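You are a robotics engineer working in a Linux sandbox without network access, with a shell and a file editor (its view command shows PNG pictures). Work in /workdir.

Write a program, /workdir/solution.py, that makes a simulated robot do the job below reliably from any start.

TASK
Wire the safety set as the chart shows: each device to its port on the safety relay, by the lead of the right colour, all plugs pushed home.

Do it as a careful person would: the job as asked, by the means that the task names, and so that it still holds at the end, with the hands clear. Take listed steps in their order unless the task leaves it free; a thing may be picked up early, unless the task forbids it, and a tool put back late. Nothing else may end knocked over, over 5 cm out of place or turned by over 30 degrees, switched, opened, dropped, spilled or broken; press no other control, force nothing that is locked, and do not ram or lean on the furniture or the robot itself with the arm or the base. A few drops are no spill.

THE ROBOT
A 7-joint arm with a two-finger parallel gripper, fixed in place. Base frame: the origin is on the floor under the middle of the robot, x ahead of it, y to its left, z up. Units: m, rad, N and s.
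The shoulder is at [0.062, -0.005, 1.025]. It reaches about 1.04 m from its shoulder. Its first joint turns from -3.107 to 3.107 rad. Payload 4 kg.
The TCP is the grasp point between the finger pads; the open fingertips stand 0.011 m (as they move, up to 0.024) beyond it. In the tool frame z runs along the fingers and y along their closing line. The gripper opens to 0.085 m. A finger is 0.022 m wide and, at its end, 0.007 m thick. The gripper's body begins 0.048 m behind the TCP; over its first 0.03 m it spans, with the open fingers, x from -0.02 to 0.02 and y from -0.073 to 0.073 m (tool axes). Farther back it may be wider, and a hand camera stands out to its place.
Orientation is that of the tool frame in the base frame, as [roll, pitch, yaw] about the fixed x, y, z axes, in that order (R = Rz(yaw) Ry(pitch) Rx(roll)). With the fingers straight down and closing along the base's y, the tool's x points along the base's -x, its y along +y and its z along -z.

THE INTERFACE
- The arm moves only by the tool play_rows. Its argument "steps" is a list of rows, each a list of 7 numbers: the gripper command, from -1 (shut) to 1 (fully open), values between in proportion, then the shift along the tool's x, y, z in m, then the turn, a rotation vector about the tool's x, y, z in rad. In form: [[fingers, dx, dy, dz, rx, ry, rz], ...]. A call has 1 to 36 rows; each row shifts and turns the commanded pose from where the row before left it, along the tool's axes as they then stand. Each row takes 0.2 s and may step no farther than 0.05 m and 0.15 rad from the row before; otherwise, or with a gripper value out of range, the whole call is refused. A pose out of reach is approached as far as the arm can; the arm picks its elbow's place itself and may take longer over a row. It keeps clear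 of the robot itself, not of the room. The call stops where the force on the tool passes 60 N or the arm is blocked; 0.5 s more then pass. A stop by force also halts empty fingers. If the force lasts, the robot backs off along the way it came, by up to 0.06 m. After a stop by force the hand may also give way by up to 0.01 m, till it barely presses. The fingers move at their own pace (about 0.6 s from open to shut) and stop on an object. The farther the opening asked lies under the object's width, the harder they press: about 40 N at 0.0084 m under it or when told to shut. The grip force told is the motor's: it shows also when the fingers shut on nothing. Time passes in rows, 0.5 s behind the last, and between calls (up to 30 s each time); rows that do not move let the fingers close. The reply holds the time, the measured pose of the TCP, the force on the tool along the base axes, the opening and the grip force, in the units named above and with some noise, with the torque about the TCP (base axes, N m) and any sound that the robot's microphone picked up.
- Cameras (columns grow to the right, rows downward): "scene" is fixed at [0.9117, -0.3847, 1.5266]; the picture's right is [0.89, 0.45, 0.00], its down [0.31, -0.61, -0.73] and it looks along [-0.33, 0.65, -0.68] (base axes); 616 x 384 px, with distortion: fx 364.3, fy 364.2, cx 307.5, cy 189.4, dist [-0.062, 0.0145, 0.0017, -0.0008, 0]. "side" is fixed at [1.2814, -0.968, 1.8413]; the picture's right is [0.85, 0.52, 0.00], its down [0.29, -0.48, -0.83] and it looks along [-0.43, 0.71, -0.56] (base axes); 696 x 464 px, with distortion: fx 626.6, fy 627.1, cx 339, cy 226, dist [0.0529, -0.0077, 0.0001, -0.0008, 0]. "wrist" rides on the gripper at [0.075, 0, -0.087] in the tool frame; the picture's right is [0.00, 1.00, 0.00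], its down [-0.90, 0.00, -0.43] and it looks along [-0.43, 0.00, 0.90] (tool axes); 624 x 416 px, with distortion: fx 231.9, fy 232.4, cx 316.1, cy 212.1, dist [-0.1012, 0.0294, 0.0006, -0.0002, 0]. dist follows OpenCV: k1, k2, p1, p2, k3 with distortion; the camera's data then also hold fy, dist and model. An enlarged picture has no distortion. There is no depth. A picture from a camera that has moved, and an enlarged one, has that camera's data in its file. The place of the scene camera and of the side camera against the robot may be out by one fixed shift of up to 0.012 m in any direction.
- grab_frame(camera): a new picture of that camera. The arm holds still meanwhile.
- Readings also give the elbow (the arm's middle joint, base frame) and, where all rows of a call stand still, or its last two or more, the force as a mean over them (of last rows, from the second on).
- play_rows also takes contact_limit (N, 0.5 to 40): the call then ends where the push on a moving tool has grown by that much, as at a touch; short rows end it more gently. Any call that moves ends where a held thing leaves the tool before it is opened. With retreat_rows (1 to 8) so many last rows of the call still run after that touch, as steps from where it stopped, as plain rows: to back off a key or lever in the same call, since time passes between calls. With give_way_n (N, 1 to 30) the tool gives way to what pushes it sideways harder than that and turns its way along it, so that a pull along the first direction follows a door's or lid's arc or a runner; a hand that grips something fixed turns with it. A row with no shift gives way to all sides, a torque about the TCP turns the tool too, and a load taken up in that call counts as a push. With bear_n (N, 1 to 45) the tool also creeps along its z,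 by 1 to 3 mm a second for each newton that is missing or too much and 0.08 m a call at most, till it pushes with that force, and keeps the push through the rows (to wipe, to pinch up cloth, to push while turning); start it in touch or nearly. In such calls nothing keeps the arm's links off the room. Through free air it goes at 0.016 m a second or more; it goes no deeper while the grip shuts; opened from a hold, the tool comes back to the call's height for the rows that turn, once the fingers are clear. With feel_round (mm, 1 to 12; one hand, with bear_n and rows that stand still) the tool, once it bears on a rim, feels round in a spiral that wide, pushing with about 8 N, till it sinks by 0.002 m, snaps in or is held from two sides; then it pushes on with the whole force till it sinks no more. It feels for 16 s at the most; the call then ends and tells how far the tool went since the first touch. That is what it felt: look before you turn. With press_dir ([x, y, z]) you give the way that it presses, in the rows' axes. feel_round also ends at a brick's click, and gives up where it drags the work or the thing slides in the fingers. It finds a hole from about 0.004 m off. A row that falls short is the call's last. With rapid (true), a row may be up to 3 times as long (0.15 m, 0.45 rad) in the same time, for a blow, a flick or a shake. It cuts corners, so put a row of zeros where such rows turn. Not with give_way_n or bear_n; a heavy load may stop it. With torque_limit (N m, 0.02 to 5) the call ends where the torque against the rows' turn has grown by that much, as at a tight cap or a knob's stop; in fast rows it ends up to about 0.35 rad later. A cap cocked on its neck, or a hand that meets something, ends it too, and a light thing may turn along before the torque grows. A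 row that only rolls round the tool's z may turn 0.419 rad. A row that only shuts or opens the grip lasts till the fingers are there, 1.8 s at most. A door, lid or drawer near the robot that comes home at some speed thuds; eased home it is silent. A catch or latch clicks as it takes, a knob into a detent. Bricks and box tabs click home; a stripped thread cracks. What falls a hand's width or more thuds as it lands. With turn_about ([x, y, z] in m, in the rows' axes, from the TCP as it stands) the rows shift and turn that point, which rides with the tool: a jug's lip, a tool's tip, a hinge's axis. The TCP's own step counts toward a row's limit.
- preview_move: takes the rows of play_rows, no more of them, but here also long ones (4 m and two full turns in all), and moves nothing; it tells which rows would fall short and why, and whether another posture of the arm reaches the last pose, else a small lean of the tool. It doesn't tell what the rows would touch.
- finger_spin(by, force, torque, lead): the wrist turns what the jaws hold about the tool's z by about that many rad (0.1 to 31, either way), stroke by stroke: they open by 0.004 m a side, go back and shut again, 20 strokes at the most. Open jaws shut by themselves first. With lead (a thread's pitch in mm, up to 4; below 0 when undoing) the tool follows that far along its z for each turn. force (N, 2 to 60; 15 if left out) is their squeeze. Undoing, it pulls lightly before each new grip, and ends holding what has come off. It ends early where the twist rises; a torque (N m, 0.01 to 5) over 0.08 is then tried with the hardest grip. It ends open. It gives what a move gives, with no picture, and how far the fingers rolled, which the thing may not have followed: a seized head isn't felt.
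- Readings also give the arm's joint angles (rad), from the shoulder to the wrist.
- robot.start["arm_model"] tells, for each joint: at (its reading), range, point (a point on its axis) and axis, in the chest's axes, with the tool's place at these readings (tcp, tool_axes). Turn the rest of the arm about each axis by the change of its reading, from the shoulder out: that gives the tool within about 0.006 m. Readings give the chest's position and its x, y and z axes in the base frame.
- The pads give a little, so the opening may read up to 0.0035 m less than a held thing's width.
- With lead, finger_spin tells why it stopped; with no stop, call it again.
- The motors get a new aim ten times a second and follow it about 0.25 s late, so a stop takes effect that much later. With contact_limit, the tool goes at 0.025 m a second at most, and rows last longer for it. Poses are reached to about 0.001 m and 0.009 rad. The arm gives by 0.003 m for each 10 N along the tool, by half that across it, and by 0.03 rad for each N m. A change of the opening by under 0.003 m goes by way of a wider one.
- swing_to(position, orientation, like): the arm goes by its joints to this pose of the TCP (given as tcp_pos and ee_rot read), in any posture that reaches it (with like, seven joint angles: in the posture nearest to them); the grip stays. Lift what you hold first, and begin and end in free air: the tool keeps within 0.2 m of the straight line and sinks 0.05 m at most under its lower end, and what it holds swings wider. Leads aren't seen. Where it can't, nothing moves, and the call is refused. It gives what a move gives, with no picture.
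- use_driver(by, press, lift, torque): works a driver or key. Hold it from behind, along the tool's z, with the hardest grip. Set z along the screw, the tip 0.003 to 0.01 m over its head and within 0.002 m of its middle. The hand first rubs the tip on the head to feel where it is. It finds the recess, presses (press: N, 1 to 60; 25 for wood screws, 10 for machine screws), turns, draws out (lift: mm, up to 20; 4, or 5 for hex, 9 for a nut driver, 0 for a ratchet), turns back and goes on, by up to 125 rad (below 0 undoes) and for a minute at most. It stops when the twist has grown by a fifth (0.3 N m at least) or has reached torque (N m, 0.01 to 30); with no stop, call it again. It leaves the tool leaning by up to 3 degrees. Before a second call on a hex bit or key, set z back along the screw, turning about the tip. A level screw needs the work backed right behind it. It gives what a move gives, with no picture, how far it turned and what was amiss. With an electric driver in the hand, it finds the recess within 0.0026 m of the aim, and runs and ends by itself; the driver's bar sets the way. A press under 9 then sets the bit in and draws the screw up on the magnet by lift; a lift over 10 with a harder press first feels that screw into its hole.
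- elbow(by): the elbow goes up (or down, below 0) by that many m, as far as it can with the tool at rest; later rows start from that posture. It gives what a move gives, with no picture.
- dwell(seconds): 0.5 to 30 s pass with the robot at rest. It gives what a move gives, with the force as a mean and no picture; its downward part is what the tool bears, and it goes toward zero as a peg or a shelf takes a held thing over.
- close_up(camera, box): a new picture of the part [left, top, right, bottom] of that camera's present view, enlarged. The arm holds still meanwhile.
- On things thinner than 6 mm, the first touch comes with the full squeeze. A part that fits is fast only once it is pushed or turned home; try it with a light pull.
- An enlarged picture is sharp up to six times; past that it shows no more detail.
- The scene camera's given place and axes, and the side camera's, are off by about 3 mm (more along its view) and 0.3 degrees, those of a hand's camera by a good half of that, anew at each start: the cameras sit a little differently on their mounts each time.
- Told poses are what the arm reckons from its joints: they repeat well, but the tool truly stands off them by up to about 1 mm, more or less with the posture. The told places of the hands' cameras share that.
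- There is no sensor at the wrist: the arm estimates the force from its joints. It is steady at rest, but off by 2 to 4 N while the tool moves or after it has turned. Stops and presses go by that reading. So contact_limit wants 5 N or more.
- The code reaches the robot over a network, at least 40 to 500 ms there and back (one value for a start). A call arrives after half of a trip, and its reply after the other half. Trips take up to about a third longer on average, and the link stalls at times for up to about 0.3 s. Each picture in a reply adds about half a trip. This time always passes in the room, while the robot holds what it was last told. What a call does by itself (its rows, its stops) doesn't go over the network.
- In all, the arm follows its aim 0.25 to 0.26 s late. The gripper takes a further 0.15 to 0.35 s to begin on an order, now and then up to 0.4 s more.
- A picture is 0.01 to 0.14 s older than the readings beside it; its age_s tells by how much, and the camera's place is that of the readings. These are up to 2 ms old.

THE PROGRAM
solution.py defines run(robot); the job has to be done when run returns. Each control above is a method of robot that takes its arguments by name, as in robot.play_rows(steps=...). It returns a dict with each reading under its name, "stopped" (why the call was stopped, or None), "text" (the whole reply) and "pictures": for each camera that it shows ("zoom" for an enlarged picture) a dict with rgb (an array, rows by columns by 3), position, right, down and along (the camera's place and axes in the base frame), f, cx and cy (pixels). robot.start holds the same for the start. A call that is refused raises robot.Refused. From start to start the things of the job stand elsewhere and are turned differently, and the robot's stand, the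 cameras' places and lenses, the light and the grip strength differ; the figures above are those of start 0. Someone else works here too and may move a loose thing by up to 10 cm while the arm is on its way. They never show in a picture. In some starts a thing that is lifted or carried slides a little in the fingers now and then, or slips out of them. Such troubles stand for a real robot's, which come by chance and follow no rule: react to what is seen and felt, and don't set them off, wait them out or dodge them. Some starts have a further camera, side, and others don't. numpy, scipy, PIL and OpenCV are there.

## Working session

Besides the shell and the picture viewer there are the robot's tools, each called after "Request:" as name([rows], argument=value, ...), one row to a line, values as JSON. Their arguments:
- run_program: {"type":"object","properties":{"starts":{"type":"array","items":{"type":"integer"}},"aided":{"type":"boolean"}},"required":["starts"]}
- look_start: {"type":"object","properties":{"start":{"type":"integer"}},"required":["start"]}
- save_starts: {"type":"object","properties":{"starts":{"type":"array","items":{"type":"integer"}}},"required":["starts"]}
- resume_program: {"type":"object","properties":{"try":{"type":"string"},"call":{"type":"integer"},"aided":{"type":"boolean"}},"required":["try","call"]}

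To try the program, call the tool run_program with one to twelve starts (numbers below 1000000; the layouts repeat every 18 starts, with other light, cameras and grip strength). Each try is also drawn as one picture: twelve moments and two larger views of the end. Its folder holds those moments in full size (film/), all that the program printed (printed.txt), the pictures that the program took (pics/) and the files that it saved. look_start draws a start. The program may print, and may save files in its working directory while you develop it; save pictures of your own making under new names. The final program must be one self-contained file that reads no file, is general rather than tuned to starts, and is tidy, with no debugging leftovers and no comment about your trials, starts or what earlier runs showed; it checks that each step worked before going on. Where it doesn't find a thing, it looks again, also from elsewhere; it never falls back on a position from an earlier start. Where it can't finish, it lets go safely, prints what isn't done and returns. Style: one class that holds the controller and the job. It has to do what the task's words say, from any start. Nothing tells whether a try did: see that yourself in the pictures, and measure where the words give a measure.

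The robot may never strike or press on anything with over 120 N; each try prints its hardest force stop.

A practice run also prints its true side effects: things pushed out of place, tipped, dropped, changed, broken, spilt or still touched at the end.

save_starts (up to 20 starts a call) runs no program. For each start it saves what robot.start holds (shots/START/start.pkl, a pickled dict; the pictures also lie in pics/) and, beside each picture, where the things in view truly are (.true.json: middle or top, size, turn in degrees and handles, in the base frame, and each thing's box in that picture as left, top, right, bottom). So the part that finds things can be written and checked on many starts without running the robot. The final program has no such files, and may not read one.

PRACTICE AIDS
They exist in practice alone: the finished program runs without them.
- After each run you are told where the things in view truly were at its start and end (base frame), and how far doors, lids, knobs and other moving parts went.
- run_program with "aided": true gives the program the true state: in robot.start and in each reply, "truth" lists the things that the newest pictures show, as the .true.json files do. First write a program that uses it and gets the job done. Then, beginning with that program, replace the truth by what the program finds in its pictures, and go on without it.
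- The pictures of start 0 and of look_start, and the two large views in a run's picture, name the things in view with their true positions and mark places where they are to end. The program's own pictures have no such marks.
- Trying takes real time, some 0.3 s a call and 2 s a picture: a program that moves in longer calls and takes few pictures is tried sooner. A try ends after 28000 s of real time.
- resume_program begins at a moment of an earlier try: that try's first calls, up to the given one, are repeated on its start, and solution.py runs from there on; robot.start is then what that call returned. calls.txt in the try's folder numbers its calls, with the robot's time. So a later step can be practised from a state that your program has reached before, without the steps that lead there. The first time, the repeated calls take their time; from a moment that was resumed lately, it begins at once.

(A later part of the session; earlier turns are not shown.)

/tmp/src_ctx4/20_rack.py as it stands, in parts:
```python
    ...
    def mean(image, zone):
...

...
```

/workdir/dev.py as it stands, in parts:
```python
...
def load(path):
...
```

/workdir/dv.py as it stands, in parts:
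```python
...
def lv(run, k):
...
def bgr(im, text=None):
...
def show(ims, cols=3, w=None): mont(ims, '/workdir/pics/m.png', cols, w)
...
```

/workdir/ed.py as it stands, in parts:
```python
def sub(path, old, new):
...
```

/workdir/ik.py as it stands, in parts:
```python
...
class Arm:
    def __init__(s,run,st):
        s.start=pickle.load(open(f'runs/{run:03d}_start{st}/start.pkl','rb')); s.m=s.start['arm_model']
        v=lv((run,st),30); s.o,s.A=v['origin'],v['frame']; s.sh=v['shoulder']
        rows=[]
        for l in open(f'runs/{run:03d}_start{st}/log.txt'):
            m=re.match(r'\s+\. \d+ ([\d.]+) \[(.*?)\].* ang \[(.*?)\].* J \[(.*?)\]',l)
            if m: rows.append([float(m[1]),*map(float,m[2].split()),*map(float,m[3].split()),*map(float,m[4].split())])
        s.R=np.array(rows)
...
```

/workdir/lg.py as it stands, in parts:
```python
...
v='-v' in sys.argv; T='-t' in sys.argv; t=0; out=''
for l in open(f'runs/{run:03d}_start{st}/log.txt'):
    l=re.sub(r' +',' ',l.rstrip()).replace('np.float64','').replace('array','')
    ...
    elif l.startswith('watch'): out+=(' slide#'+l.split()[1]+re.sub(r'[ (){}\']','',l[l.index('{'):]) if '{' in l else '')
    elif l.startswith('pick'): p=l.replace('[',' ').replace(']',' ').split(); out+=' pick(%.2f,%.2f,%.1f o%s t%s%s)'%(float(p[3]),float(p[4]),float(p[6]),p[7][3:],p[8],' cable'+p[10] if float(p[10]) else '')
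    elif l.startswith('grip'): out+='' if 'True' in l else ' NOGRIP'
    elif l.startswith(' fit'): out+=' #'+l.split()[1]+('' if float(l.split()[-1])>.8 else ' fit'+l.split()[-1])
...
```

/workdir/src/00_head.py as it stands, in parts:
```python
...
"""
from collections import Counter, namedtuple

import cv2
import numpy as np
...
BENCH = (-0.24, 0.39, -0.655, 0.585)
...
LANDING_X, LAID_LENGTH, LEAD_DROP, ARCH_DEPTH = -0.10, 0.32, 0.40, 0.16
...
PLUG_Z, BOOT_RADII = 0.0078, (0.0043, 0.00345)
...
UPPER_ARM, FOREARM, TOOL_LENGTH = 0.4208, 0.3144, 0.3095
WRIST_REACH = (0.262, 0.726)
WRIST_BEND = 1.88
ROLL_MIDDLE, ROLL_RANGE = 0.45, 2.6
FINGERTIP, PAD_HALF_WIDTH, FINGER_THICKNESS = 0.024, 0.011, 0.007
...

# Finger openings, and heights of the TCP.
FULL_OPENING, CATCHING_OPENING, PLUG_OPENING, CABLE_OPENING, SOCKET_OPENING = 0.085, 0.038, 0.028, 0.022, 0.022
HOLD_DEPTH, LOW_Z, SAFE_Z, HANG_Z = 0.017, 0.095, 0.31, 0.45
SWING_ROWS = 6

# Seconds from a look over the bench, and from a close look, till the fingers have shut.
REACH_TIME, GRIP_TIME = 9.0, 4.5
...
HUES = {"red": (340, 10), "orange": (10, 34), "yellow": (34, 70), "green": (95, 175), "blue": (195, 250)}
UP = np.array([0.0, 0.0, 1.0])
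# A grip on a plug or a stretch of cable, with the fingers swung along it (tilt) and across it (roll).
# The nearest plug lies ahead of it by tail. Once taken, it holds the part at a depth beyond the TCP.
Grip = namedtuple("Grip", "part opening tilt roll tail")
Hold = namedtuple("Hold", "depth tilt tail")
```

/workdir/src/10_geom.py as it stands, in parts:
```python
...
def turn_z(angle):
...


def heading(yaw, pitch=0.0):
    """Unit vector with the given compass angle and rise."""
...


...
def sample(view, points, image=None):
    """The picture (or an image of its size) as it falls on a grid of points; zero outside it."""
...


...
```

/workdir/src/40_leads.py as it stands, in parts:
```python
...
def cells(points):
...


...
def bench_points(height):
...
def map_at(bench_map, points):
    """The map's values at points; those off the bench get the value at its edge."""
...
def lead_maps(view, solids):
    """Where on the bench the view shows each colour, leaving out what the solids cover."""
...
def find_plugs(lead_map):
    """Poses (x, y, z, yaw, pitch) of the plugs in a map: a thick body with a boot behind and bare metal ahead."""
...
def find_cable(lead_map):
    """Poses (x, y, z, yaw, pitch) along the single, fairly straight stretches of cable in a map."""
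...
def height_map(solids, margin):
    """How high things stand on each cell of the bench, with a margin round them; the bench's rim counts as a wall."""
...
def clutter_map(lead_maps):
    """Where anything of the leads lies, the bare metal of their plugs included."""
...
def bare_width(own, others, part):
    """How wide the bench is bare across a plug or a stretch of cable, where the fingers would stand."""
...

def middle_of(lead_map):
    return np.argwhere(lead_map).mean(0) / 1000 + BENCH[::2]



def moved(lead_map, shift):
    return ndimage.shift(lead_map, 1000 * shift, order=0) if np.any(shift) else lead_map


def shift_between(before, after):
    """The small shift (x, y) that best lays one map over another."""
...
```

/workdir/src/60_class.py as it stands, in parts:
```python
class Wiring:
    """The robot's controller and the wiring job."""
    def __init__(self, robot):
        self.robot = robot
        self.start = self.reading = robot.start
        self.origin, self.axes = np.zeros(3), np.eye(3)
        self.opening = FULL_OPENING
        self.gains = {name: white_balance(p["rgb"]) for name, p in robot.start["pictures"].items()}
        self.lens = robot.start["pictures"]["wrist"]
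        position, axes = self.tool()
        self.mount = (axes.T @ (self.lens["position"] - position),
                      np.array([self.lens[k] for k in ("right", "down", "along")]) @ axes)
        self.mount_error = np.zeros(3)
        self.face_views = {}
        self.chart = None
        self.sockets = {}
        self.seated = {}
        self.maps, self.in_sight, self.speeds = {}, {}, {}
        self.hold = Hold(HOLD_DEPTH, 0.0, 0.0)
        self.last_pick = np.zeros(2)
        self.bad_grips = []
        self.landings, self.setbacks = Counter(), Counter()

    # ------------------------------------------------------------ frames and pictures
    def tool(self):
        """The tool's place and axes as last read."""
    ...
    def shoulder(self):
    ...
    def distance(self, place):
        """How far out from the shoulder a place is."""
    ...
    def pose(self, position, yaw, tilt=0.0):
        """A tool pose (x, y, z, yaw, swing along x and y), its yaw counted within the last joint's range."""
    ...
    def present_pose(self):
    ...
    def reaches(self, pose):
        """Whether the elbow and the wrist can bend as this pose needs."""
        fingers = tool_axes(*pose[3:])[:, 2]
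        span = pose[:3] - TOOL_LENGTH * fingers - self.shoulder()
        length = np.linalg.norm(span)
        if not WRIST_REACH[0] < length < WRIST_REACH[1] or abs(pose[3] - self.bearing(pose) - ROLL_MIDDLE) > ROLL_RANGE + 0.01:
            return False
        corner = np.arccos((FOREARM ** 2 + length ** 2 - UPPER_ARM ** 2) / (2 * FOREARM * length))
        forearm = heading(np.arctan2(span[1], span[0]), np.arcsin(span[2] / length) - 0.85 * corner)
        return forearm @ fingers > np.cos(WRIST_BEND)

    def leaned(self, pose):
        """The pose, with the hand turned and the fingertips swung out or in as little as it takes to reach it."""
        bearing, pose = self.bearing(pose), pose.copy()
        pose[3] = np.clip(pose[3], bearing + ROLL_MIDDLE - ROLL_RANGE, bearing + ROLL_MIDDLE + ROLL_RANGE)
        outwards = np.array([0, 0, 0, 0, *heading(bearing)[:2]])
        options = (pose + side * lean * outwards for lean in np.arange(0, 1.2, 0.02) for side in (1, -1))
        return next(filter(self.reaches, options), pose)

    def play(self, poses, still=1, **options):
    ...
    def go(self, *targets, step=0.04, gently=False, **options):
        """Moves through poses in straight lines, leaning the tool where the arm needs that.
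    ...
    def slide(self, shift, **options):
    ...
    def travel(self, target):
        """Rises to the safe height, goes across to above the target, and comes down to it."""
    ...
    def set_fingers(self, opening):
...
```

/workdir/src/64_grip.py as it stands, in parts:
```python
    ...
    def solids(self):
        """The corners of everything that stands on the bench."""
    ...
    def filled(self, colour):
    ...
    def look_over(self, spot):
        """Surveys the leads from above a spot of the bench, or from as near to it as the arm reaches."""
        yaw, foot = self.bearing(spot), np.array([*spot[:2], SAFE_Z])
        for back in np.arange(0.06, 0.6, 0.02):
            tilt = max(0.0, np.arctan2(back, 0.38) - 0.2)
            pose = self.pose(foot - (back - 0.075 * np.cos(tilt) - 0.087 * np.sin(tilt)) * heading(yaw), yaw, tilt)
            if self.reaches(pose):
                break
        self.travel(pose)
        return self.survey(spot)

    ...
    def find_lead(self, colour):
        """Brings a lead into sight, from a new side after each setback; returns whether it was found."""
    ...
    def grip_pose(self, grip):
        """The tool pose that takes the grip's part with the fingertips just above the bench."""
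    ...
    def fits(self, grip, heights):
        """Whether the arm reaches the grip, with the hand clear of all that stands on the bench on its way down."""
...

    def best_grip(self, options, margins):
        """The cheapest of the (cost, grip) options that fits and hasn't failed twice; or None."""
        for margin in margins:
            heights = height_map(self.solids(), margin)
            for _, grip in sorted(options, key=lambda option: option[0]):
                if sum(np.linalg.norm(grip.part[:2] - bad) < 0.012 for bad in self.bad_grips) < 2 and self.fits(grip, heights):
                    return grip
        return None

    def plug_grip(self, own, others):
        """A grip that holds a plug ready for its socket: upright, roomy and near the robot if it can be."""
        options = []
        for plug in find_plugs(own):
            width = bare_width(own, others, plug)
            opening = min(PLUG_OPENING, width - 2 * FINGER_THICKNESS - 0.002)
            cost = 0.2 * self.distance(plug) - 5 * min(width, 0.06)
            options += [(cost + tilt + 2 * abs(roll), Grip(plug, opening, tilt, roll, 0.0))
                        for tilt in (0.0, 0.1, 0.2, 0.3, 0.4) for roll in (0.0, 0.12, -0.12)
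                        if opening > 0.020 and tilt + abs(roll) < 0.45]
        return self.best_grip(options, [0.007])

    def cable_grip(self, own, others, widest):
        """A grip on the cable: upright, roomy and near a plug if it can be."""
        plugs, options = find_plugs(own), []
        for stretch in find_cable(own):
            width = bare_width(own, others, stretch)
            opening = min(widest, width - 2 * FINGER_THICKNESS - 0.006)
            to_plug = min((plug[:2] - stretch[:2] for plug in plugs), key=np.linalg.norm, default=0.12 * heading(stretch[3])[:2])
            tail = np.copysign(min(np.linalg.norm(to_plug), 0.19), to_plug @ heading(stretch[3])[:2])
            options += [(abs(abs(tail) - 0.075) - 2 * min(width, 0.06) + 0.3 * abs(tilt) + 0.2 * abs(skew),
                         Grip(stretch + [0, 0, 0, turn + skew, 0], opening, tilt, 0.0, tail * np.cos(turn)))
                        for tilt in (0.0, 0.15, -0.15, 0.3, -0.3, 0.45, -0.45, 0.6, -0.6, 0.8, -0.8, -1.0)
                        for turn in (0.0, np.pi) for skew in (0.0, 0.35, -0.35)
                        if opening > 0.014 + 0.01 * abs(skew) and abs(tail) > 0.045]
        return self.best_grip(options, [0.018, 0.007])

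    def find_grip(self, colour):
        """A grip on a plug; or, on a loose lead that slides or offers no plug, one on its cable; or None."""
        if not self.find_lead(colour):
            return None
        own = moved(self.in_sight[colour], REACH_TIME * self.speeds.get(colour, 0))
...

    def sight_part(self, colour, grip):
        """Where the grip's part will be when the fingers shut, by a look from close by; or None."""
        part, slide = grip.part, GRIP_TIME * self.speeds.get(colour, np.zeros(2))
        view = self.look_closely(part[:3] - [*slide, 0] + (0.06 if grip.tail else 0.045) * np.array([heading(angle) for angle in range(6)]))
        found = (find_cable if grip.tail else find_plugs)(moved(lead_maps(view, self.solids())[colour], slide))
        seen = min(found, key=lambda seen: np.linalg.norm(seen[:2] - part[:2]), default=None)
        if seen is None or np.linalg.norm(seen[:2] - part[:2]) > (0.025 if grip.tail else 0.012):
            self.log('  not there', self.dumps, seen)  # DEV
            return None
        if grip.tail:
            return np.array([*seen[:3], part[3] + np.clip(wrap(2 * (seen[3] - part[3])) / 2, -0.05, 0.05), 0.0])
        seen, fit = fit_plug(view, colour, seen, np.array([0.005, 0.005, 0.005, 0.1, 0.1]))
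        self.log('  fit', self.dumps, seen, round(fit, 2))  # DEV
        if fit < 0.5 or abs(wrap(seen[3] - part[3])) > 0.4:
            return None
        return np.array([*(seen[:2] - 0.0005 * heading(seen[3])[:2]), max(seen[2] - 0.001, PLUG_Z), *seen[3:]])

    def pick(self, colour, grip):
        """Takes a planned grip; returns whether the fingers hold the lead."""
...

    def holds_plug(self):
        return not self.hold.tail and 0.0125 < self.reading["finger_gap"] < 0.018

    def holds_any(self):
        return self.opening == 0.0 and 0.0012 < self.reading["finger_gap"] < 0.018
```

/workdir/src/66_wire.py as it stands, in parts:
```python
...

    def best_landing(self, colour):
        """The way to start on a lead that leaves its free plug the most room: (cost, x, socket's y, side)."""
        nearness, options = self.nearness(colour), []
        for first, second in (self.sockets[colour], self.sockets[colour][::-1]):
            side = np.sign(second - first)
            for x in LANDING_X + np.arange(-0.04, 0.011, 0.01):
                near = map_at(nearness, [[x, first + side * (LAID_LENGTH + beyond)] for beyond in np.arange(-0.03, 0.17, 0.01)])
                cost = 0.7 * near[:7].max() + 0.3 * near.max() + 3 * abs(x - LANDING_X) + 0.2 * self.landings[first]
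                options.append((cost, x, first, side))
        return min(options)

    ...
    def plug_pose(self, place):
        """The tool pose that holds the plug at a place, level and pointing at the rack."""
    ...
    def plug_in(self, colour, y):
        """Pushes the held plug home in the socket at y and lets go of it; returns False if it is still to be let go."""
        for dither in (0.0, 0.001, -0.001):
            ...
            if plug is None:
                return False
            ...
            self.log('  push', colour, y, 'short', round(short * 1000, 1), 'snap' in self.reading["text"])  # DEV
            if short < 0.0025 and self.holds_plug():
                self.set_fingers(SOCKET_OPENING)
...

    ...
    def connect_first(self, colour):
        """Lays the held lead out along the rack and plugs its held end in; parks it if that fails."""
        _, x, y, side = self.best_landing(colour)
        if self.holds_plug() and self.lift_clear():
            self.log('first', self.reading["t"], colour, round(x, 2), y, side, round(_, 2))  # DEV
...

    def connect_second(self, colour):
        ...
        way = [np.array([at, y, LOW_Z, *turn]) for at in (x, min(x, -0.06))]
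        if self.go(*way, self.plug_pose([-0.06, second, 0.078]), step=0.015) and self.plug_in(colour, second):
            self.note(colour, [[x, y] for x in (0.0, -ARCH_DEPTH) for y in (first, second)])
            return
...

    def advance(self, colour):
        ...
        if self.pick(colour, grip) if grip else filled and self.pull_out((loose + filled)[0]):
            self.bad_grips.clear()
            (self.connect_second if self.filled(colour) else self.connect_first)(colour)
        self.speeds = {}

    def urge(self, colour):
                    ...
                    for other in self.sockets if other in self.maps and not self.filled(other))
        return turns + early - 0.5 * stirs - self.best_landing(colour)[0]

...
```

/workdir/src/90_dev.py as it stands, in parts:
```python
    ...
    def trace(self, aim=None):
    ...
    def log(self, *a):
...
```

View /workdir/pics/m.png

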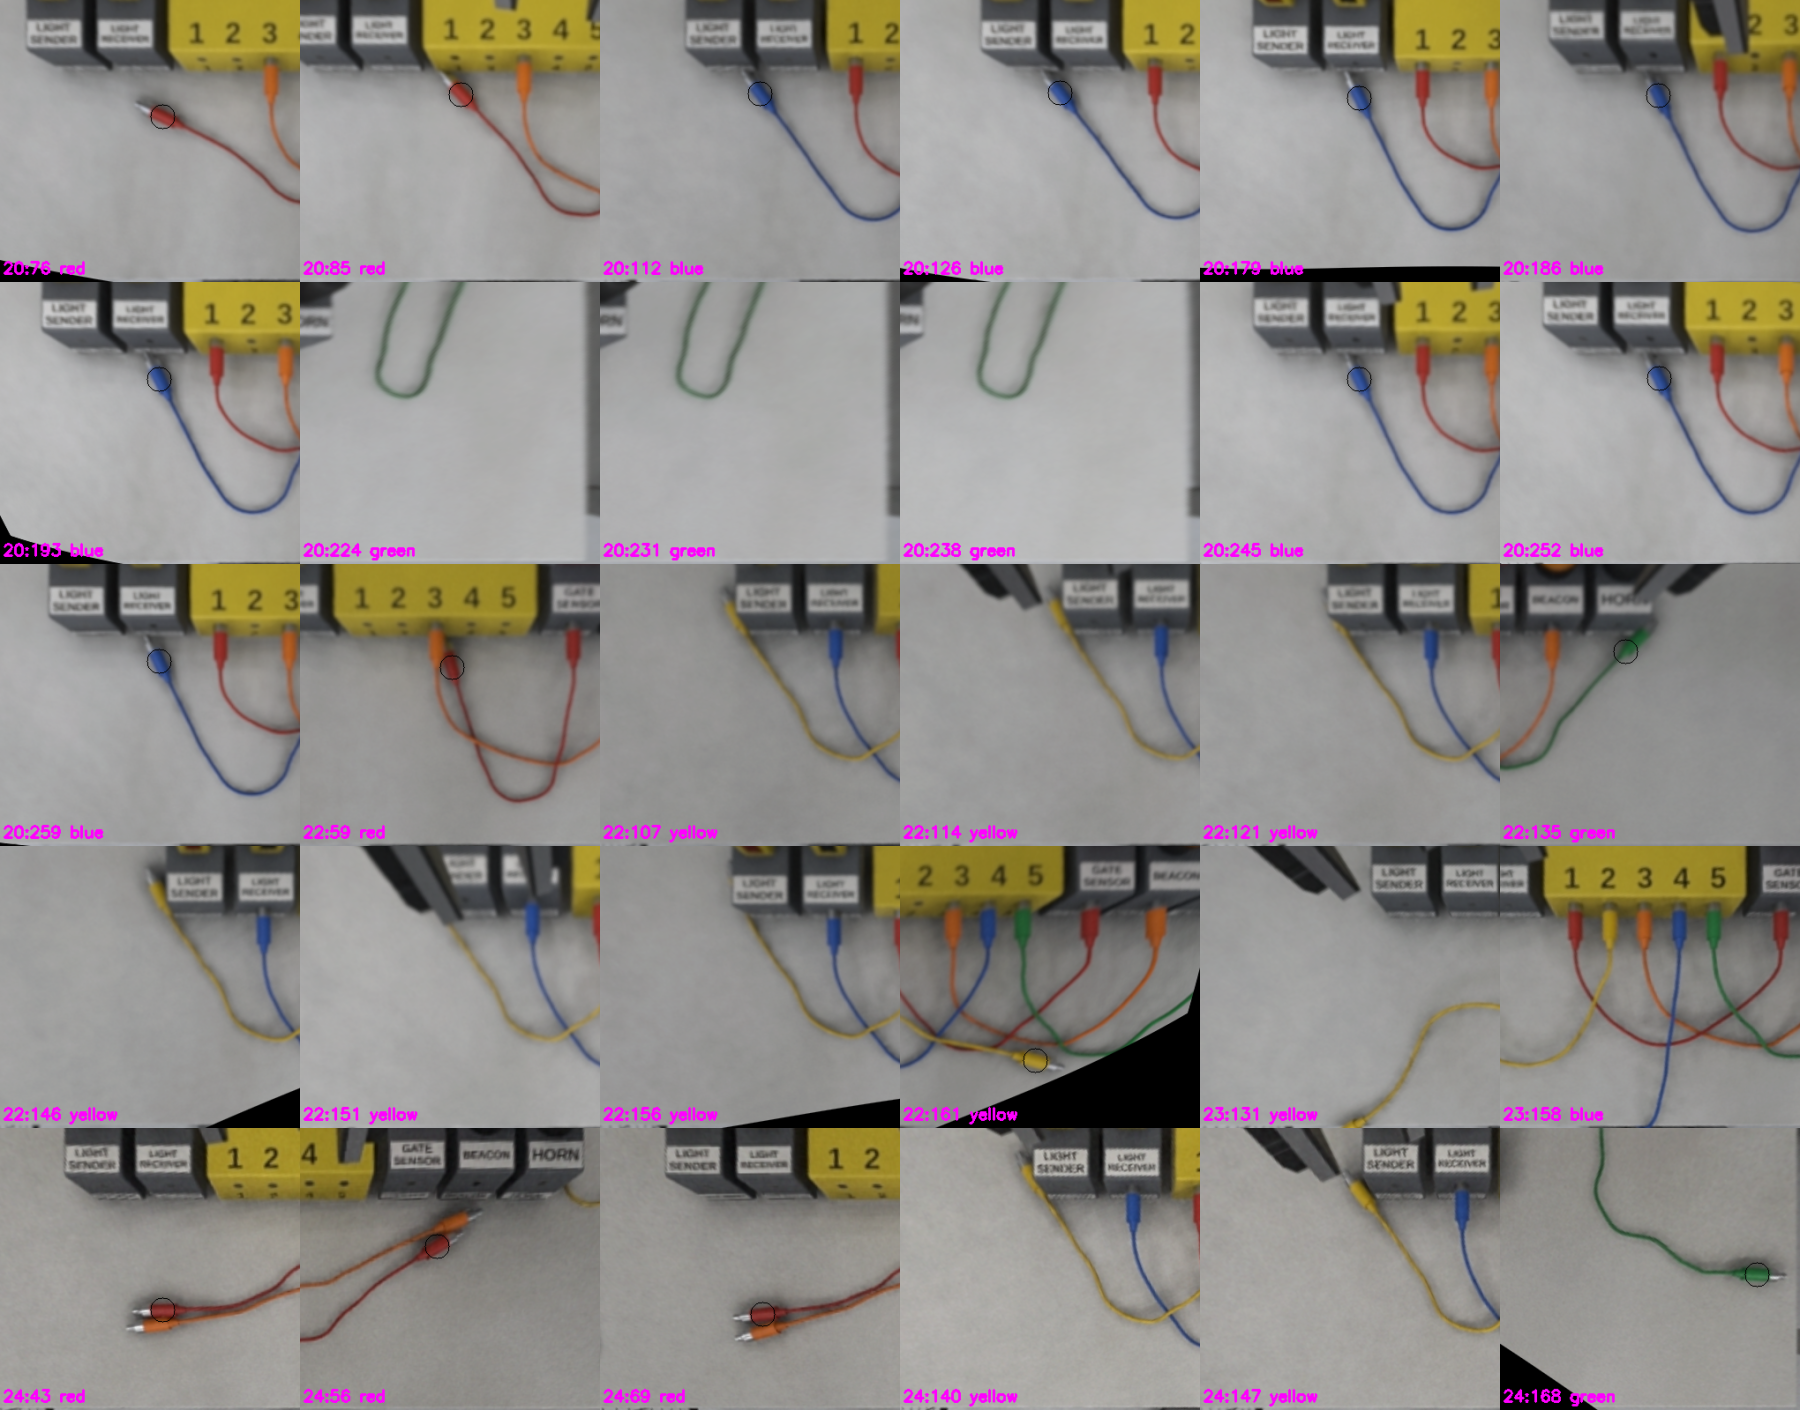

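```bash
cd /workdir && cp -r src /tmp/src_ctx5 && cat ed.py && python3 - <<'E'
from ed import sub
sub('00_head.py','''WRIST_BEND = 1.88
''','''WRIST_BEND, UPPER_ARM_RISE = 1.88, 1.38
''')
sub('00_head.py','''SWING_ROWS = 6
''','''SWING_ROWS, STROKE, MOST_STROKES = 6, 0.025, 8
''')
sub('00_head.py','''# The nearest plug lies ahead of it by tail. Once taken, it holds the part at a depth beyond the TCP.
Grip = namedtuple("Grip", "part opening tilt roll tail")
''','''# The nearest plug lies ahead of it by tail. Once taken, it holds the part at a depth beyond the TCP.
Grip = namedtuple("Grip", "part opening tilt roll tail")
''')
sub('60_class.py','''        """Whether the elbow and the wrist can bend as this pose needs."""
''','''        """Whether the elbow and the wrist can bend as this pose needs, with the upper arm well off the vertical."""
''')
sub('60_class.py','''        corner = np.arccos((FOREARM ** 2 + length ** 2 - UPPER_ARM ** 2) / (2 * FOREARM * length))
        forearm = heading(np.arctan2(span[1], span[0]), np.arcsin(span[2] / length) - 0.85 * corner)
        return forearm @ fingers > np.cos(WRIST_BEND)
''','''        rise = np.arcsin(span[2] / length)
        at_shoulder, at_wrist = (np.arccos((near ** 2 + length ** 2 - far ** 2) / (2 * near * length))
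                                 for near, far in ((UPPER_ARM, FOREARM), (FOREARM, UPPER_ARM)))
        forearm = heading(np.arctan2(span[1], span[0]), rise - 0.85 * at_wrist)
        return rise + at_shoulder < UPPER_ARM_RISE and forearm @ fingers > np.cos(WRIST_BEND)
''')
E
./build.sh && cat > t18.py <<'E'
from ik import *
a=Arm(22,20)
w=Wiring.__new__(Wiring); w.start=a.start; w.origin=a.o.copy(); w.axes=a.A
sh=w.shoulder()
for z in (0.025,0.055,0.1,0.2,0.25,0.31,0.35,0.39,0.42,0.45):
    out=''
    for d in np.arange(0.16,0.46,0.02):
        p=w.pose([sh[0]+d,sh[1],z],0.0); l=w.leaned(p)
        out+=' %5.2f'%l[4] if w.reaches(l) else '   -- '
    print('%.3f'%z,out)
print('     ',' '.join('%5.2f'%d for d in np.arange(0.16,0.46,0.02)))
E
python3 t18.py
```

```text
def sub(path, old, new):
    path='/workdir/src/'+path
    s=open(path).read(); assert s.count(old)==1, (path, old, s.count(old)); open(path,'w').write(s.replace(old,new))
0.025  -0.34 -0.26 -0.20 -0.14 -0.06  0.00  0.00  0.00  0.00  0.00  0.00  0.00  0.00  0.00  0.00  0.00
0.055  -0.32 -0.24 -0.18 -0.10 -0.04  0.00  0.00  0.00  0.00  0.00  0.00  0.00  0.00  0.00  0.00  0.00
0.100  -0.26 -0.18 -0.12 -0.04  0.00  0.00  0.00  0.00  0.00  0.00  0.00  0.00  0.00  0.00  0.00  0.00
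0.200  -0.48 -0.44 -0.38 -0.34 -0.28 -0.22 -0.16 -0.10 -0.04  0.00  0.00  0.00  0.00  0.00  0.00  0.00
0.250  -0.60 -0.54 -0.48 -0.44 -0.38 -0.32 -0.26 -0.20 -0.14 -0.08 -0.02  0.00  0.00  0.00  0.00  0.00
0.310    --    --    --  -0.52 -0.46 -0.40 -0.34 -0.28 -0.22 -0.16 -0.08 -0.02  0.00  0.00  0.00  0.00
0.350    --    --    --    --    --    --    --  -0.30 -0.24 -0.18 -0.12 -0.04  0.00  0.00  0.00  0.00
0.390    --    --    --    --    --    --    --    --    --  -0.18 -0.12 -0.06  0.00  0.00  0.00  0.00
0.420    --    --    --    --    --    --    --    --    --    --    --  -0.06  0.00  0.00  0.00  0.00
0.450    --    --    --    --    --    --    --    --    --    --    --    --   0.00  0.02  0.02  0.04
       0.16  0.18  0.20  0.22  0.24  0.26  0.28  0.30  0.32  0.34  0.36  0.38  0.40  0.42  0.44  0.46
```

```bash
cd /workdir && python3 - <<'E'
from ed import sub
sub('00_head.py','''1.88, 1.38
''','''1.88, 1.41
''')
sub('60_class.py','''        """The pose, with the hand turned and the fingertips swung out or in as little as it takes to reach it."""
        bearing, pose = self.bearing(pose), pose.copy()
''','''        """The pose, with the hand turned and the fingertips swung out or in as little as it takes to reach it.

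        A high pose is also kept far enough out for that.
        """
        bearing, pose = self.bearing(pose), pose.copy()
        pose[:3] += max(0.0, np.interp(pose[2], (0.25, 0.31, 0.35, 0.45), (0.15, 0.24, 0.30, 0.39)) - self.distance(pose)) * heading(bearing)
''')
sub('64_grip.py','''            if self.reaches(pose):
                break
''','''            if self.distance(pose) < 0.5 or self.reaches(pose):
                break
''')
s=open('src/64_grip.py').read()
a=s.index('    def best_grip('); b=s.index('    def sight_part(')
s=s[:a]+'''    def best_grip(self, options, margins):
        """The cheapest of the (cost, grip) options that fits and hasn't failed twice; or None."""
        for margin in margins:
            heights = height_map(self.solids(), margin)
            for _, grip in sorted(options, key=lambda option: option[0]):
                if sum(np.linalg.norm(grip.part[:2] - bad) < 0.012 for bad in self.bad_grips) < 2 and self.fits(grip, heights):
                    return grip
        return None

    def plug_grips(self, plugs, own, others):
        """The grips that hold a plug ready for its socket, with their costs: best upright, roomy and near the robot."""
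        for plug in plugs:
            width = bare_width(own, others, plug)
            opening = min(PLUG_OPENING, width - 2 * FINGER_THICKNESS - 0.002)
            cost = 0.2 * self.distance(plug) - 5 * min(width, 0.06)
            yield from ((cost + 0.6 * tilt + 1.2 * abs(roll), Grip(plug, opening, tilt, roll, 0.0))
                        for tilt in (0.0, 0.1, 0.2, 0.3, 0.4) for roll in (0.0, 0.12, -0.12)
                        if opening > 0.020 and tilt + abs(roll) < 0.45)

    def cable_grips(self, ends, own, others, widest):
        """The grips on the cable, with their costs: best upright, roomy, and such that an end can be reeled in."""
        for stretch in find_cable(own):
            width = bare_width(own, others, stretch)
            to_end = min((end[:2] - stretch[:2] for end in ends), key=np.linalg.norm, default=0.12 * heading(stretch[3])[:2])
            along, across, _ = np.append(to_end, 0.0) @ turn_z(stretch[3])
            tail = np.copysign(min(np.linalg.norm(to_end), 0.19), along)
            cost = 0.3 + 2 * abs(abs(tail) - 0.05) + 4 * abs(across) - 5 * min(width, 0.06)
            for opening, turn, skew, tilt in product({min(most, width - 2 * FINGER_THICKNESS - 0.004) for most in (widest, CABLE_OPENING)},
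                                                     (0.0, np.pi), (0.0, 0.35, -0.35), CABLE_TILTS):
                grip = Grip(stretch + [0, 0, 0, turn + skew, 0], opening, tilt, 0.0, tail * np.cos(turn))
                if opening > 0.014 + 0.01 * abs(skew) and abs(tail) > 0.04:
                    yield cost + 0.6 * abs(tilt) + 0.5 * abs(skew) - 10 * (opening - widest) + 1.5 * (not gains_plug(grip)), grip

    def find_grip(self, colour):
        """The best grip that wins a free plug of the lead; for a loose lead, failing that, any grip; or None."""
        if not self.find_lead(colour):
            return None
        own = moved(self.in_sight[colour], REACH_TIME * self.speeds.get(colour, 0))
        others = clutter_map(moved(self.in_sight[other], REACH_TIME * self.speeds.get(other, 0)) for other in HUES if other != colour)
        plugs, self.middle = find_plugs(own), middle_of(own)
        if self.filled(colour):
            ends = plugs or far_end(own, self.filled(colour)[0])
            options = [*self.plug_grips(plugs, own, others), *(self.cable_grips(ends, own, others, PLUG_OPENING) if ends else ())]
            return self.best_grip([(cost, grip) for cost, grip in options if gains_plug(grip) and grip.tail < 0.13], [0.004])
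        if colour in self.speeds:
            return self.best_grip(list(self.cable_grips(plugs, own, others, CATCHING_OPENING)), [0.018, 0.007])
        landings = [self.best_landing(colour, curl)[0] for curl in (-1, 0, 1)]
        options = [*self.plug_grips(plugs, own, others), *self.cable_grips(plugs, own, others, PLUG_OPENING)]
        return self.best_grip([(cost + np.interp(self.curl(grip), (-1, 0, 1), landings), grip) for cost, grip in options], [0.007])

    def curl(self, grip):
        """To which side of the gripped end the lead curls back by itself, from -1 (right) to 1 (left)."""
        return np.clip((self.middle - grip.part[:2]) @ heading(grip.part[3] + np.pi / 2)[:2] / 0.025, -1, 1)

'''+s[b:]
open('src/64_grip.py','w').write(s)
E
grep -n "def pick" -A30 src/64_grip.py | head -5; grep -n "^def \|^class " src/10_geom.py src/20_rack.py src/30_chart.py
```

```text
168:    def pick(self, colour, grip):
169-        """Takes a planned grip; returns whether the fingers hold the lead."""
170-        self.log('pick', self.reading["t"], colour, grip.part[:4], *np.round(grip[1:], 3))  # DEV
171-        self.opening, self.last_pick = grip.opening, grip.part[:2]
172-        self.bad_grips.append(grip.part[:2])
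src/10_geom.py:3:def turn_z(angle):
src/10_geom.py:7:def heading(yaw, pitch=0.0):
src/10_geom.py:12:def tool_axes(yaw, swing_x=0.0, swing_y=0.0):
src/10_geom.py:17:def wrap(angle):
src/10_geom.py:21:def box_corners(box):
src/10_geom.py:26:def project(view, points):
src/10_geom.py:39:def rays(view, pixels):
src/10_geom.py:49:def on_plane(view, pixels, point, normal=UP):
src/10_geom.py:54:def sample(view, points, image=None):
src/10_geom.py:60:def grid(origin, down, right, rows, columns):
src/10_geom.py:66:def disc(radius):
src/10_geom.py:72:def white_balance(rgb):
src/10_geom.py:81:def colour_mask(rgb, colour, saturation=0.4):
src/10_geom.py:87:def tint(rgb, colour):
src/20_rack.py:3:def relay_outline(view, top_z):
src/20_rack.py:20:def find_socket(view, y, reach=0.012):
src/20_rack.py:45:def fit_rack(sightings, height_known):
src/30_chart.py:3:def on_chart(pose, across, up):
src/30_chart.py:11:def chart_corners(pose):
src/30_chart.py:19:def chart_patch(view, pose, left, right, low, high, step=0.0005):
src/30_chart.py:24:def find_chart(view, near=None):
src/30_chart.py:47:def likeness(print_patch, label_patch, scales):
src/30_chart.py:57:def pair_off(scores):
src/30_chart.py:64:def read_chart(view, pose, face_views):
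```

```bash
cd /workdir && python3 - <<'E'
from ed import sub
sub('00_head.py','''from collections import Counter, namedtuple
''','''from collections import Counter, namedtuple
from itertools import product
''')
sub('00_head.py','''SWING_ROWS, STROKE, MOST_STROKES = 6, 0.025, 8
''','''CABLE_TILTS = (0.0, 0.15, -0.15, 0.3, -0.3, 0.45, -0.45, 0.6, -0.6, 0.8, -0.8, -1.0)
SWING_ROWS, STROKE, MOST_STROKES = 6, 0.025, 8
''')
sub('00_head.py','''# The nearest plug lies ahead of it by tail. Once taken, it holds the part at a depth beyond the TCP.
Grip = namedtuple("Grip", "part opening tilt roll tail")
''','''# The nearest plug lies ahead of it by tail, and the lead curls back on its left (1) or right (-1).
# Once taken, it holds the part at a depth beyond the TCP.
Grip = namedtuple("Grip", "part opening tilt roll tail curl")
''')
sub('60_class.py','''        self.landings, self.setbacks = Counter(), Counter()
''','''        self.curls, self.landings, self.setbacks = Counter(), Counter(), Counter()
''')
s=open('src/64_grip.py').read()
a=s.index('    def plug_grips('); b=s.index('    def sight_part(')
s=s[:a]+'''    def find_grip(self, colour):
        """The best grip that wins a free plug of the lead; for a loose lead, failing that, any grip; or None."""
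        if not self.find_lead(colour):
            return None
        own = moved(self.in_sight[colour], REACH_TIME * self.speeds.get(colour, 0))
        others = clutter_map(moved(self.in_sight[other], REACH_TIME * self.speeds.get(other, 0)) for other in HUES if other != colour)
        plugs, sliding = find_plugs(own), colour in self.speeds
        options = [] if sliding else list(plug_grips(plugs, own, others))
        if self.filled(colour):
            options += cable_grips(plugs or [far_end(own, self.filled(colour)[0])], own, others, PLUG_OPENING)
            return self.best_grip([(cost, grip) for cost, grip in options if wins_plug(grip) and grip.tail < 0.13], [0.004])
        options += cable_grips(plugs, own, others, CATCHING_OPENING if sliding else PLUG_OPENING)
        landings = [self.best_landing(colour, curl)[0] for curl in (-1, 0, 1)]
        options = [(cost + 0.2 * self.distance(grip.part) + np.interp(grip.curl, (-1, 0, 1), landings), grip) for cost, grip in options]
        return self.best_grip(options, [0.018, 0.007] if sliding else [0.007])

'''+s[b:]
a=s.index('    def pick('); b=s.index('    def holds_plug(')
s=s[:a]+'''    def pick(self, colour, grip):
        """Takes a planned grip; returns whether the fingers hold the lead."""
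        self.log('pick', self.reading["t"], colour, grip.part[:4], *np.round(grip[1:], 3))  # DEV
        self.opening, self.last_pick = grip.opening, grip.part[:2]
        self.bad_grips.append(grip.part[:2])
        seen = self.sight_part(colour, grip) if self.travel(self.grip_pose(grip) + [0, 0, 0.04, 0, 0, 0]) else None
        if seen is None:
            return False
        pose = self.grip_pose(grip._replace(part=seen))
        self.hold = Hold(np.linalg.norm(pose[:3] - seen[:3]), grip.tilt * wins_plug(grip), grip.tail)
        if self.go(pose + [0, 0, 0.018, 0, 0, 0]) and self.go(pose, step=0.005, contact_limit=10):
            self.set_fingers(0.0)
            if grip.tail and wins_plug(grip):
                self.reel_in(grip.opening)
            if self.holds_plug() or grip.tail and self.holds_any():
                return True
        self.log('  missed')  # DEV
        self.set_fingers(grip.opening)
        self.slide([0, 0, 0.05])
        return False

    def stroke(self, opening, length):
        """Draws the held cable back along the bench, and takes hold again where it was before."""
        axes, fingers = self.tool()[1], 2 * opening / FULL_OPENING - 1
        ahead = (length * heading(self.present_pose()[3]) - 0.002 * UP) @ axes
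        rows = [(-1, -0.5), (-1, -0.5), (fingers, 0), (fingers, 1), (fingers, 0), (-1, 0), (-1, 0), (-1, 0)]
        self.reading = self.robot.play_rows(steps=[[float(grip), *(share * ahead).tolist(), 0, 0, 0] for grip, share in rows])
        self.trace()  # DEV
        self.log('  stroke', self.reading["finger_gap"])  # DEV

    def reel_in(self, opening):
        """Works along the held cable, stroke by stroke, till the fingers feel the plug's body, and then to its middle."""
        for _ in range(MOST_STROKES):
            before = self.reading["finger_gap"]
            if not self.holds_any() or self.reading["stopped"]:
                return
            self.stroke(opening, STROKE)
            if self.reading["finger_gap"] > PLUG_GAPS[0]:
                if before < BOOT_GAP:
                    self.stroke(opening, 0.6 * STROKE)
                self.hold = self.hold._replace(depth=(self.tool()[0][2] - PLUG_Z) / np.cos(self.hold.tilt), tail=0.0)
                return
            self.hold = self.hold._replace(tail=max(self.hold.tail - STROKE, 0.04))

'''+s[b:]
s=s.replace('''0.0125 < self.reading["finger_gap"] < 0.018''','''PLUG_GAPS[0] < self.reading["finger_gap"] < PLUG_GAPS[1]''').replace('''0.0012 < self.reading["finger_gap"] < 0.018''','''EMPTY_GAP < self.reading["finger_gap"] < PLUG_GAPS[1]''')
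open('src/64_grip.py','w').write(s)
sub('00_head.py','''# Finger openings, and heights of the TCP.
''','''# Finger openings, the gaps read on nothing, a boot and a plug's body, and heights of the TCP.
''')
sub('00_head.py','''HOLD_DEPTH, LOW_Z''','''EMPTY_GAP, BOOT_GAP, PLUG_GAPS = 0.0012, 0.0055, (0.0125, 0.018)
HOLD_DEPTH, LOW_Z''')
sub('40_leads.py','''def middle_of(lead_map):
    return np.argwhere(lead_map).mean(0) / 1000 + BENCH[::2]


''','''def middle_of(lead_map):
    return np.argwhere(lead_map).mean(0) / 1000 + BENCH[::2]


def far_end(lead_map, y):
    """The point of a lead that lies farthest along the rack from y."""
    points = np.argwhere(lead_map) / 1000 + BENCH[::2]
    return points[np.argmax(np.abs(points[:, 1] - y))]

''')
open('src/40_leads.py','a').write('''

# ---------------------------------------------------------------- grips and their costs

def curl_at(part, middle):
    """To which side of a part its lead curls back by itself, from -1 (right) to 1 (left), by where the lead's middle is."""
    return np.clip((middle - part[:2]) @ heading(part[3] + np.pi / 2)[:2] / 0.025, -1, 1)


def wins_plug(grip):
    """Whether the grip holds a plug ready for its socket, at once or after reeling it in."""
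    return grip.tail >= 0 and grip.opening > 0.020 and 0 <= grip.tilt < 0.45


def plug_grips(plugs, own, others):
    """Grips on the plugs, with their costs: best upright and roomy."""
    for plug in plugs:
        width, curl = bare_width(own, others, plug), curl_at(plug, middle_of(own))
        opening = min(PLUG_OPENING, width - 2 * FINGER_THICKNESS - 0.002)
        for tilt, roll in product((0.0, 0.1, 0.2, 0.3, 0.4), (0.0, 0.12, -0.12)):
            if opening > 0.020 and tilt + abs(roll) < 0.45:
                yield 0.8 * tilt + 1.5 * abs(roll) - 5 * min(width, 0.06), Grip(plug, opening, tilt, roll, 0.0, curl)


def cable_grips(ends, own, others, widest):
    """Grips on the cable, with their costs: best upright, roomy and just behind one of the ends."""
    middle = middle_of(own)
    for stretch in find_cable(own):
        width, along = bare_width(own, others, stretch), heading(stretch[3])[:2]
        to_end = min((end[:2] - stretch[:2] for end in ends), key=np.linalg.norm, default=0.12 * along)
        tail = np.copysign(min(np.linalg.norm(to_end), 0.19), to_end @ along)
        cost = 0.25 + 2 * abs(abs(tail) - 0.06) + 4 * abs(to_end @ [-along[1], along[0]]) - 5 * min(width, 0.06)
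        openings = {min(most, width - 2 * FINGER_THICKNESS - 0.004) for most in (widest, CABLE_OPENING)}
        for opening, turn, skew in product(openings, (0.0, np.pi), (0.0, 0.35, -0.35)):
            if opening > 0.014 + 0.01 * abs(skew) and abs(tail) > 0.04:
                curl = curl_at(stretch + [0, 0, 0, turn, 0], middle)
                for tilt in CABLE_TILTS:
                    grip = Grip(stretch + [0, 0, 0, turn + skew, 0], opening, tilt, 0.0, tail * np.cos(turn), curl)
                    yield cost + 0.6 * abs(tilt) + abs(skew) + 10 * (widest - opening) + 1.5 * (not wins_plug(grip)), grip
''')
sub('66_wire.py','''    def best_landing(self, colour):
        """The way to start on a lead that leaves its free plug the most room: (cost, x, socket's y, side)."""
''','''    def best_landing(self, colour, curl):
        """The way to start on a lead that leaves its free plug the most room: (cost, x, socket's y, side).

        Laid out to the side that it curls to, the lead rolls its free plug up to the rack; else off the bench's edge.
        """
''')
sub('66_wire.py','''                near = map_at(nearness, [[x, first + side * (LAID_LENGTH + beyond)] for beyond in np.arange(-0.03, 0.17, 0.01)])
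                cost = 0.7 * near[:7].max() + 0.3 * near.max() + 3 * abs(x - LANDING_X) + 0.2 * self.landings[first]
                options.append((cost, x, first, side))
''','''                near = map_at(nearness, [[x, first + side * (LAID_LENGTH + beyond)] for beyond in np.arange(-0.03, 0.17, 0.01)])
                cost = 0.7 * near[:7].max() + 0.3 * near.max() + 3 * abs(x - LANDING_X) + 0.45 * self.landings[first]
                options.append((cost + max(0.0, -curl * side), x, first, side))
''')
sub('66_wire.py','self.best_landing(colour)\n        if self.holds_plug()','self.best_landing(colour, self.curls[colour])\n        if self.holds_plug()')
sub('66_wire.py','self.best_landing(colour)[0]','self.best_landing(colour, 0)[0]')
sub('66_wire.py','''        if self.go(*way, self.plug_pose([-0.06, second, 0.078]), step=0.015) and self.plug_in(colour, second):
''','''        if self.holds_plug() and self.go(*way, self.plug_pose([-0.06, second, 0.078]), step=0.015) and self.plug_in(colour, second):
''')
sub('66_wire.py','''            self.bad_grips.clear()
''','''            self.bad_grips.clear()
            if grip and not filled:
                self.curls[colour] = grip.curl
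''')
sub('66_wire.py','short < 0.0025 and','short < 0.0013 and')
sub('66_wire.py','''- 0.5 * stirs''','''- 0.3 * stirs''')
E
sed -i "s/' cable'+p\[10\] if float(p\[10\]) else '')/(' cable'+p[10] if float(p[10]) else '')+(' c%.1f'%float(p[11]) if len(p)>11 else ''))/; s/    elif l.startswith('grip')/    elif l.startswith(' stroke'): out+=' ~%.1f'%(1000*float(l.split()[1]))\n    elif l.startswith('grip')/" lg.py
./build.sh && cat > t19.py <<'E'
# replays the grip planner on the survey views of a run
from dv import *
import re,time
run=int(sys.argv[1]); only=sys.argv[2]; ims=[]
for st in map(int,sys.argv[3:]):
    k=None; start=pickle.load(open(f'runs/{run:03d}_start{st}/start.pkl','rb')); maps={}
    for l in open(f'runs/{run:03d}_start{st}/log.txt'):
        if l.startswith('watch'): k=int(l.split()[1])
        if l.startswith('grip') and (only=='all' or 'False' in l) and float(l.split()[1])<(900 if st==20 else 9999):
            c=l.split()[2]; v=lv((run,st),k); w=Wiring.__new__(Wiring); w.seated=v['seated']; w.chart=v['chart']; w.start=start; w.origin=v['origin']; w.axes=v['frame']
            w.sockets=dict(yellow=(.036,.212),blue=(-.036,.142),red=(.072,-.142),orange=(0.,-.21),green=(-.072,-.278))
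            w.in_sight=lead_maps(v,w.solids()); w.maps={a:b for a,b in w.in_sight.items() if b.any()}; w.speeds={}; w.bad_grips=[]; w.landings=Counter(); w.find_lead=lambda c:w.in_sight[c].sum()>400
            if only=='all' and w.filled(c): continue
            t=time.time(); g=w.find_grip(c); t=time.time()-t
            im=bgr(sample(v,bench_points(0.006)))
            px=lambda p:tuple(np.round(cells(p)[::-1]).astype(int).tolist())
            ctr=g.part[:2] if g else middle_of(w.in_sight[c]) if w.in_sight[c].any() else np.zeros(2)
            if g: cv2.arrowedLine(im,px(g.part[:3]),px(g.part[:3]+.03*heading(g.part[3])),(255,0,255),2)
            i=int(np.clip(cells(ctr)[0],160,470)); j=int(np.clip(cells(ctr)[1],170,1060)); im=np.ascontiguousarray(im[i-160:i+160,j-170:j+170][::-1,::-1])
            cv2.putText(im,f'{st}:{k} {c} {t:.1f}s',(3,20),0,.6,(255,0,255),2)
            if g: cv2.putText(im,'o%d t%.1f r%.1f l%.2f c%.1f'%(g.opening*1000,*g[2:]),(3,310),0,.6,(255,0,255),2)
            ims.append((g is None,im))
print(len(ims),sum(a for a,_ in ims)); ims=[b for _,b in sorted(ims,key=lambda t:t[0])]; show(ims[:54],9,220)
E
python3 t19.py 22 fail 20 22 23 24 25 28 32 34
```

```text
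55 8
```

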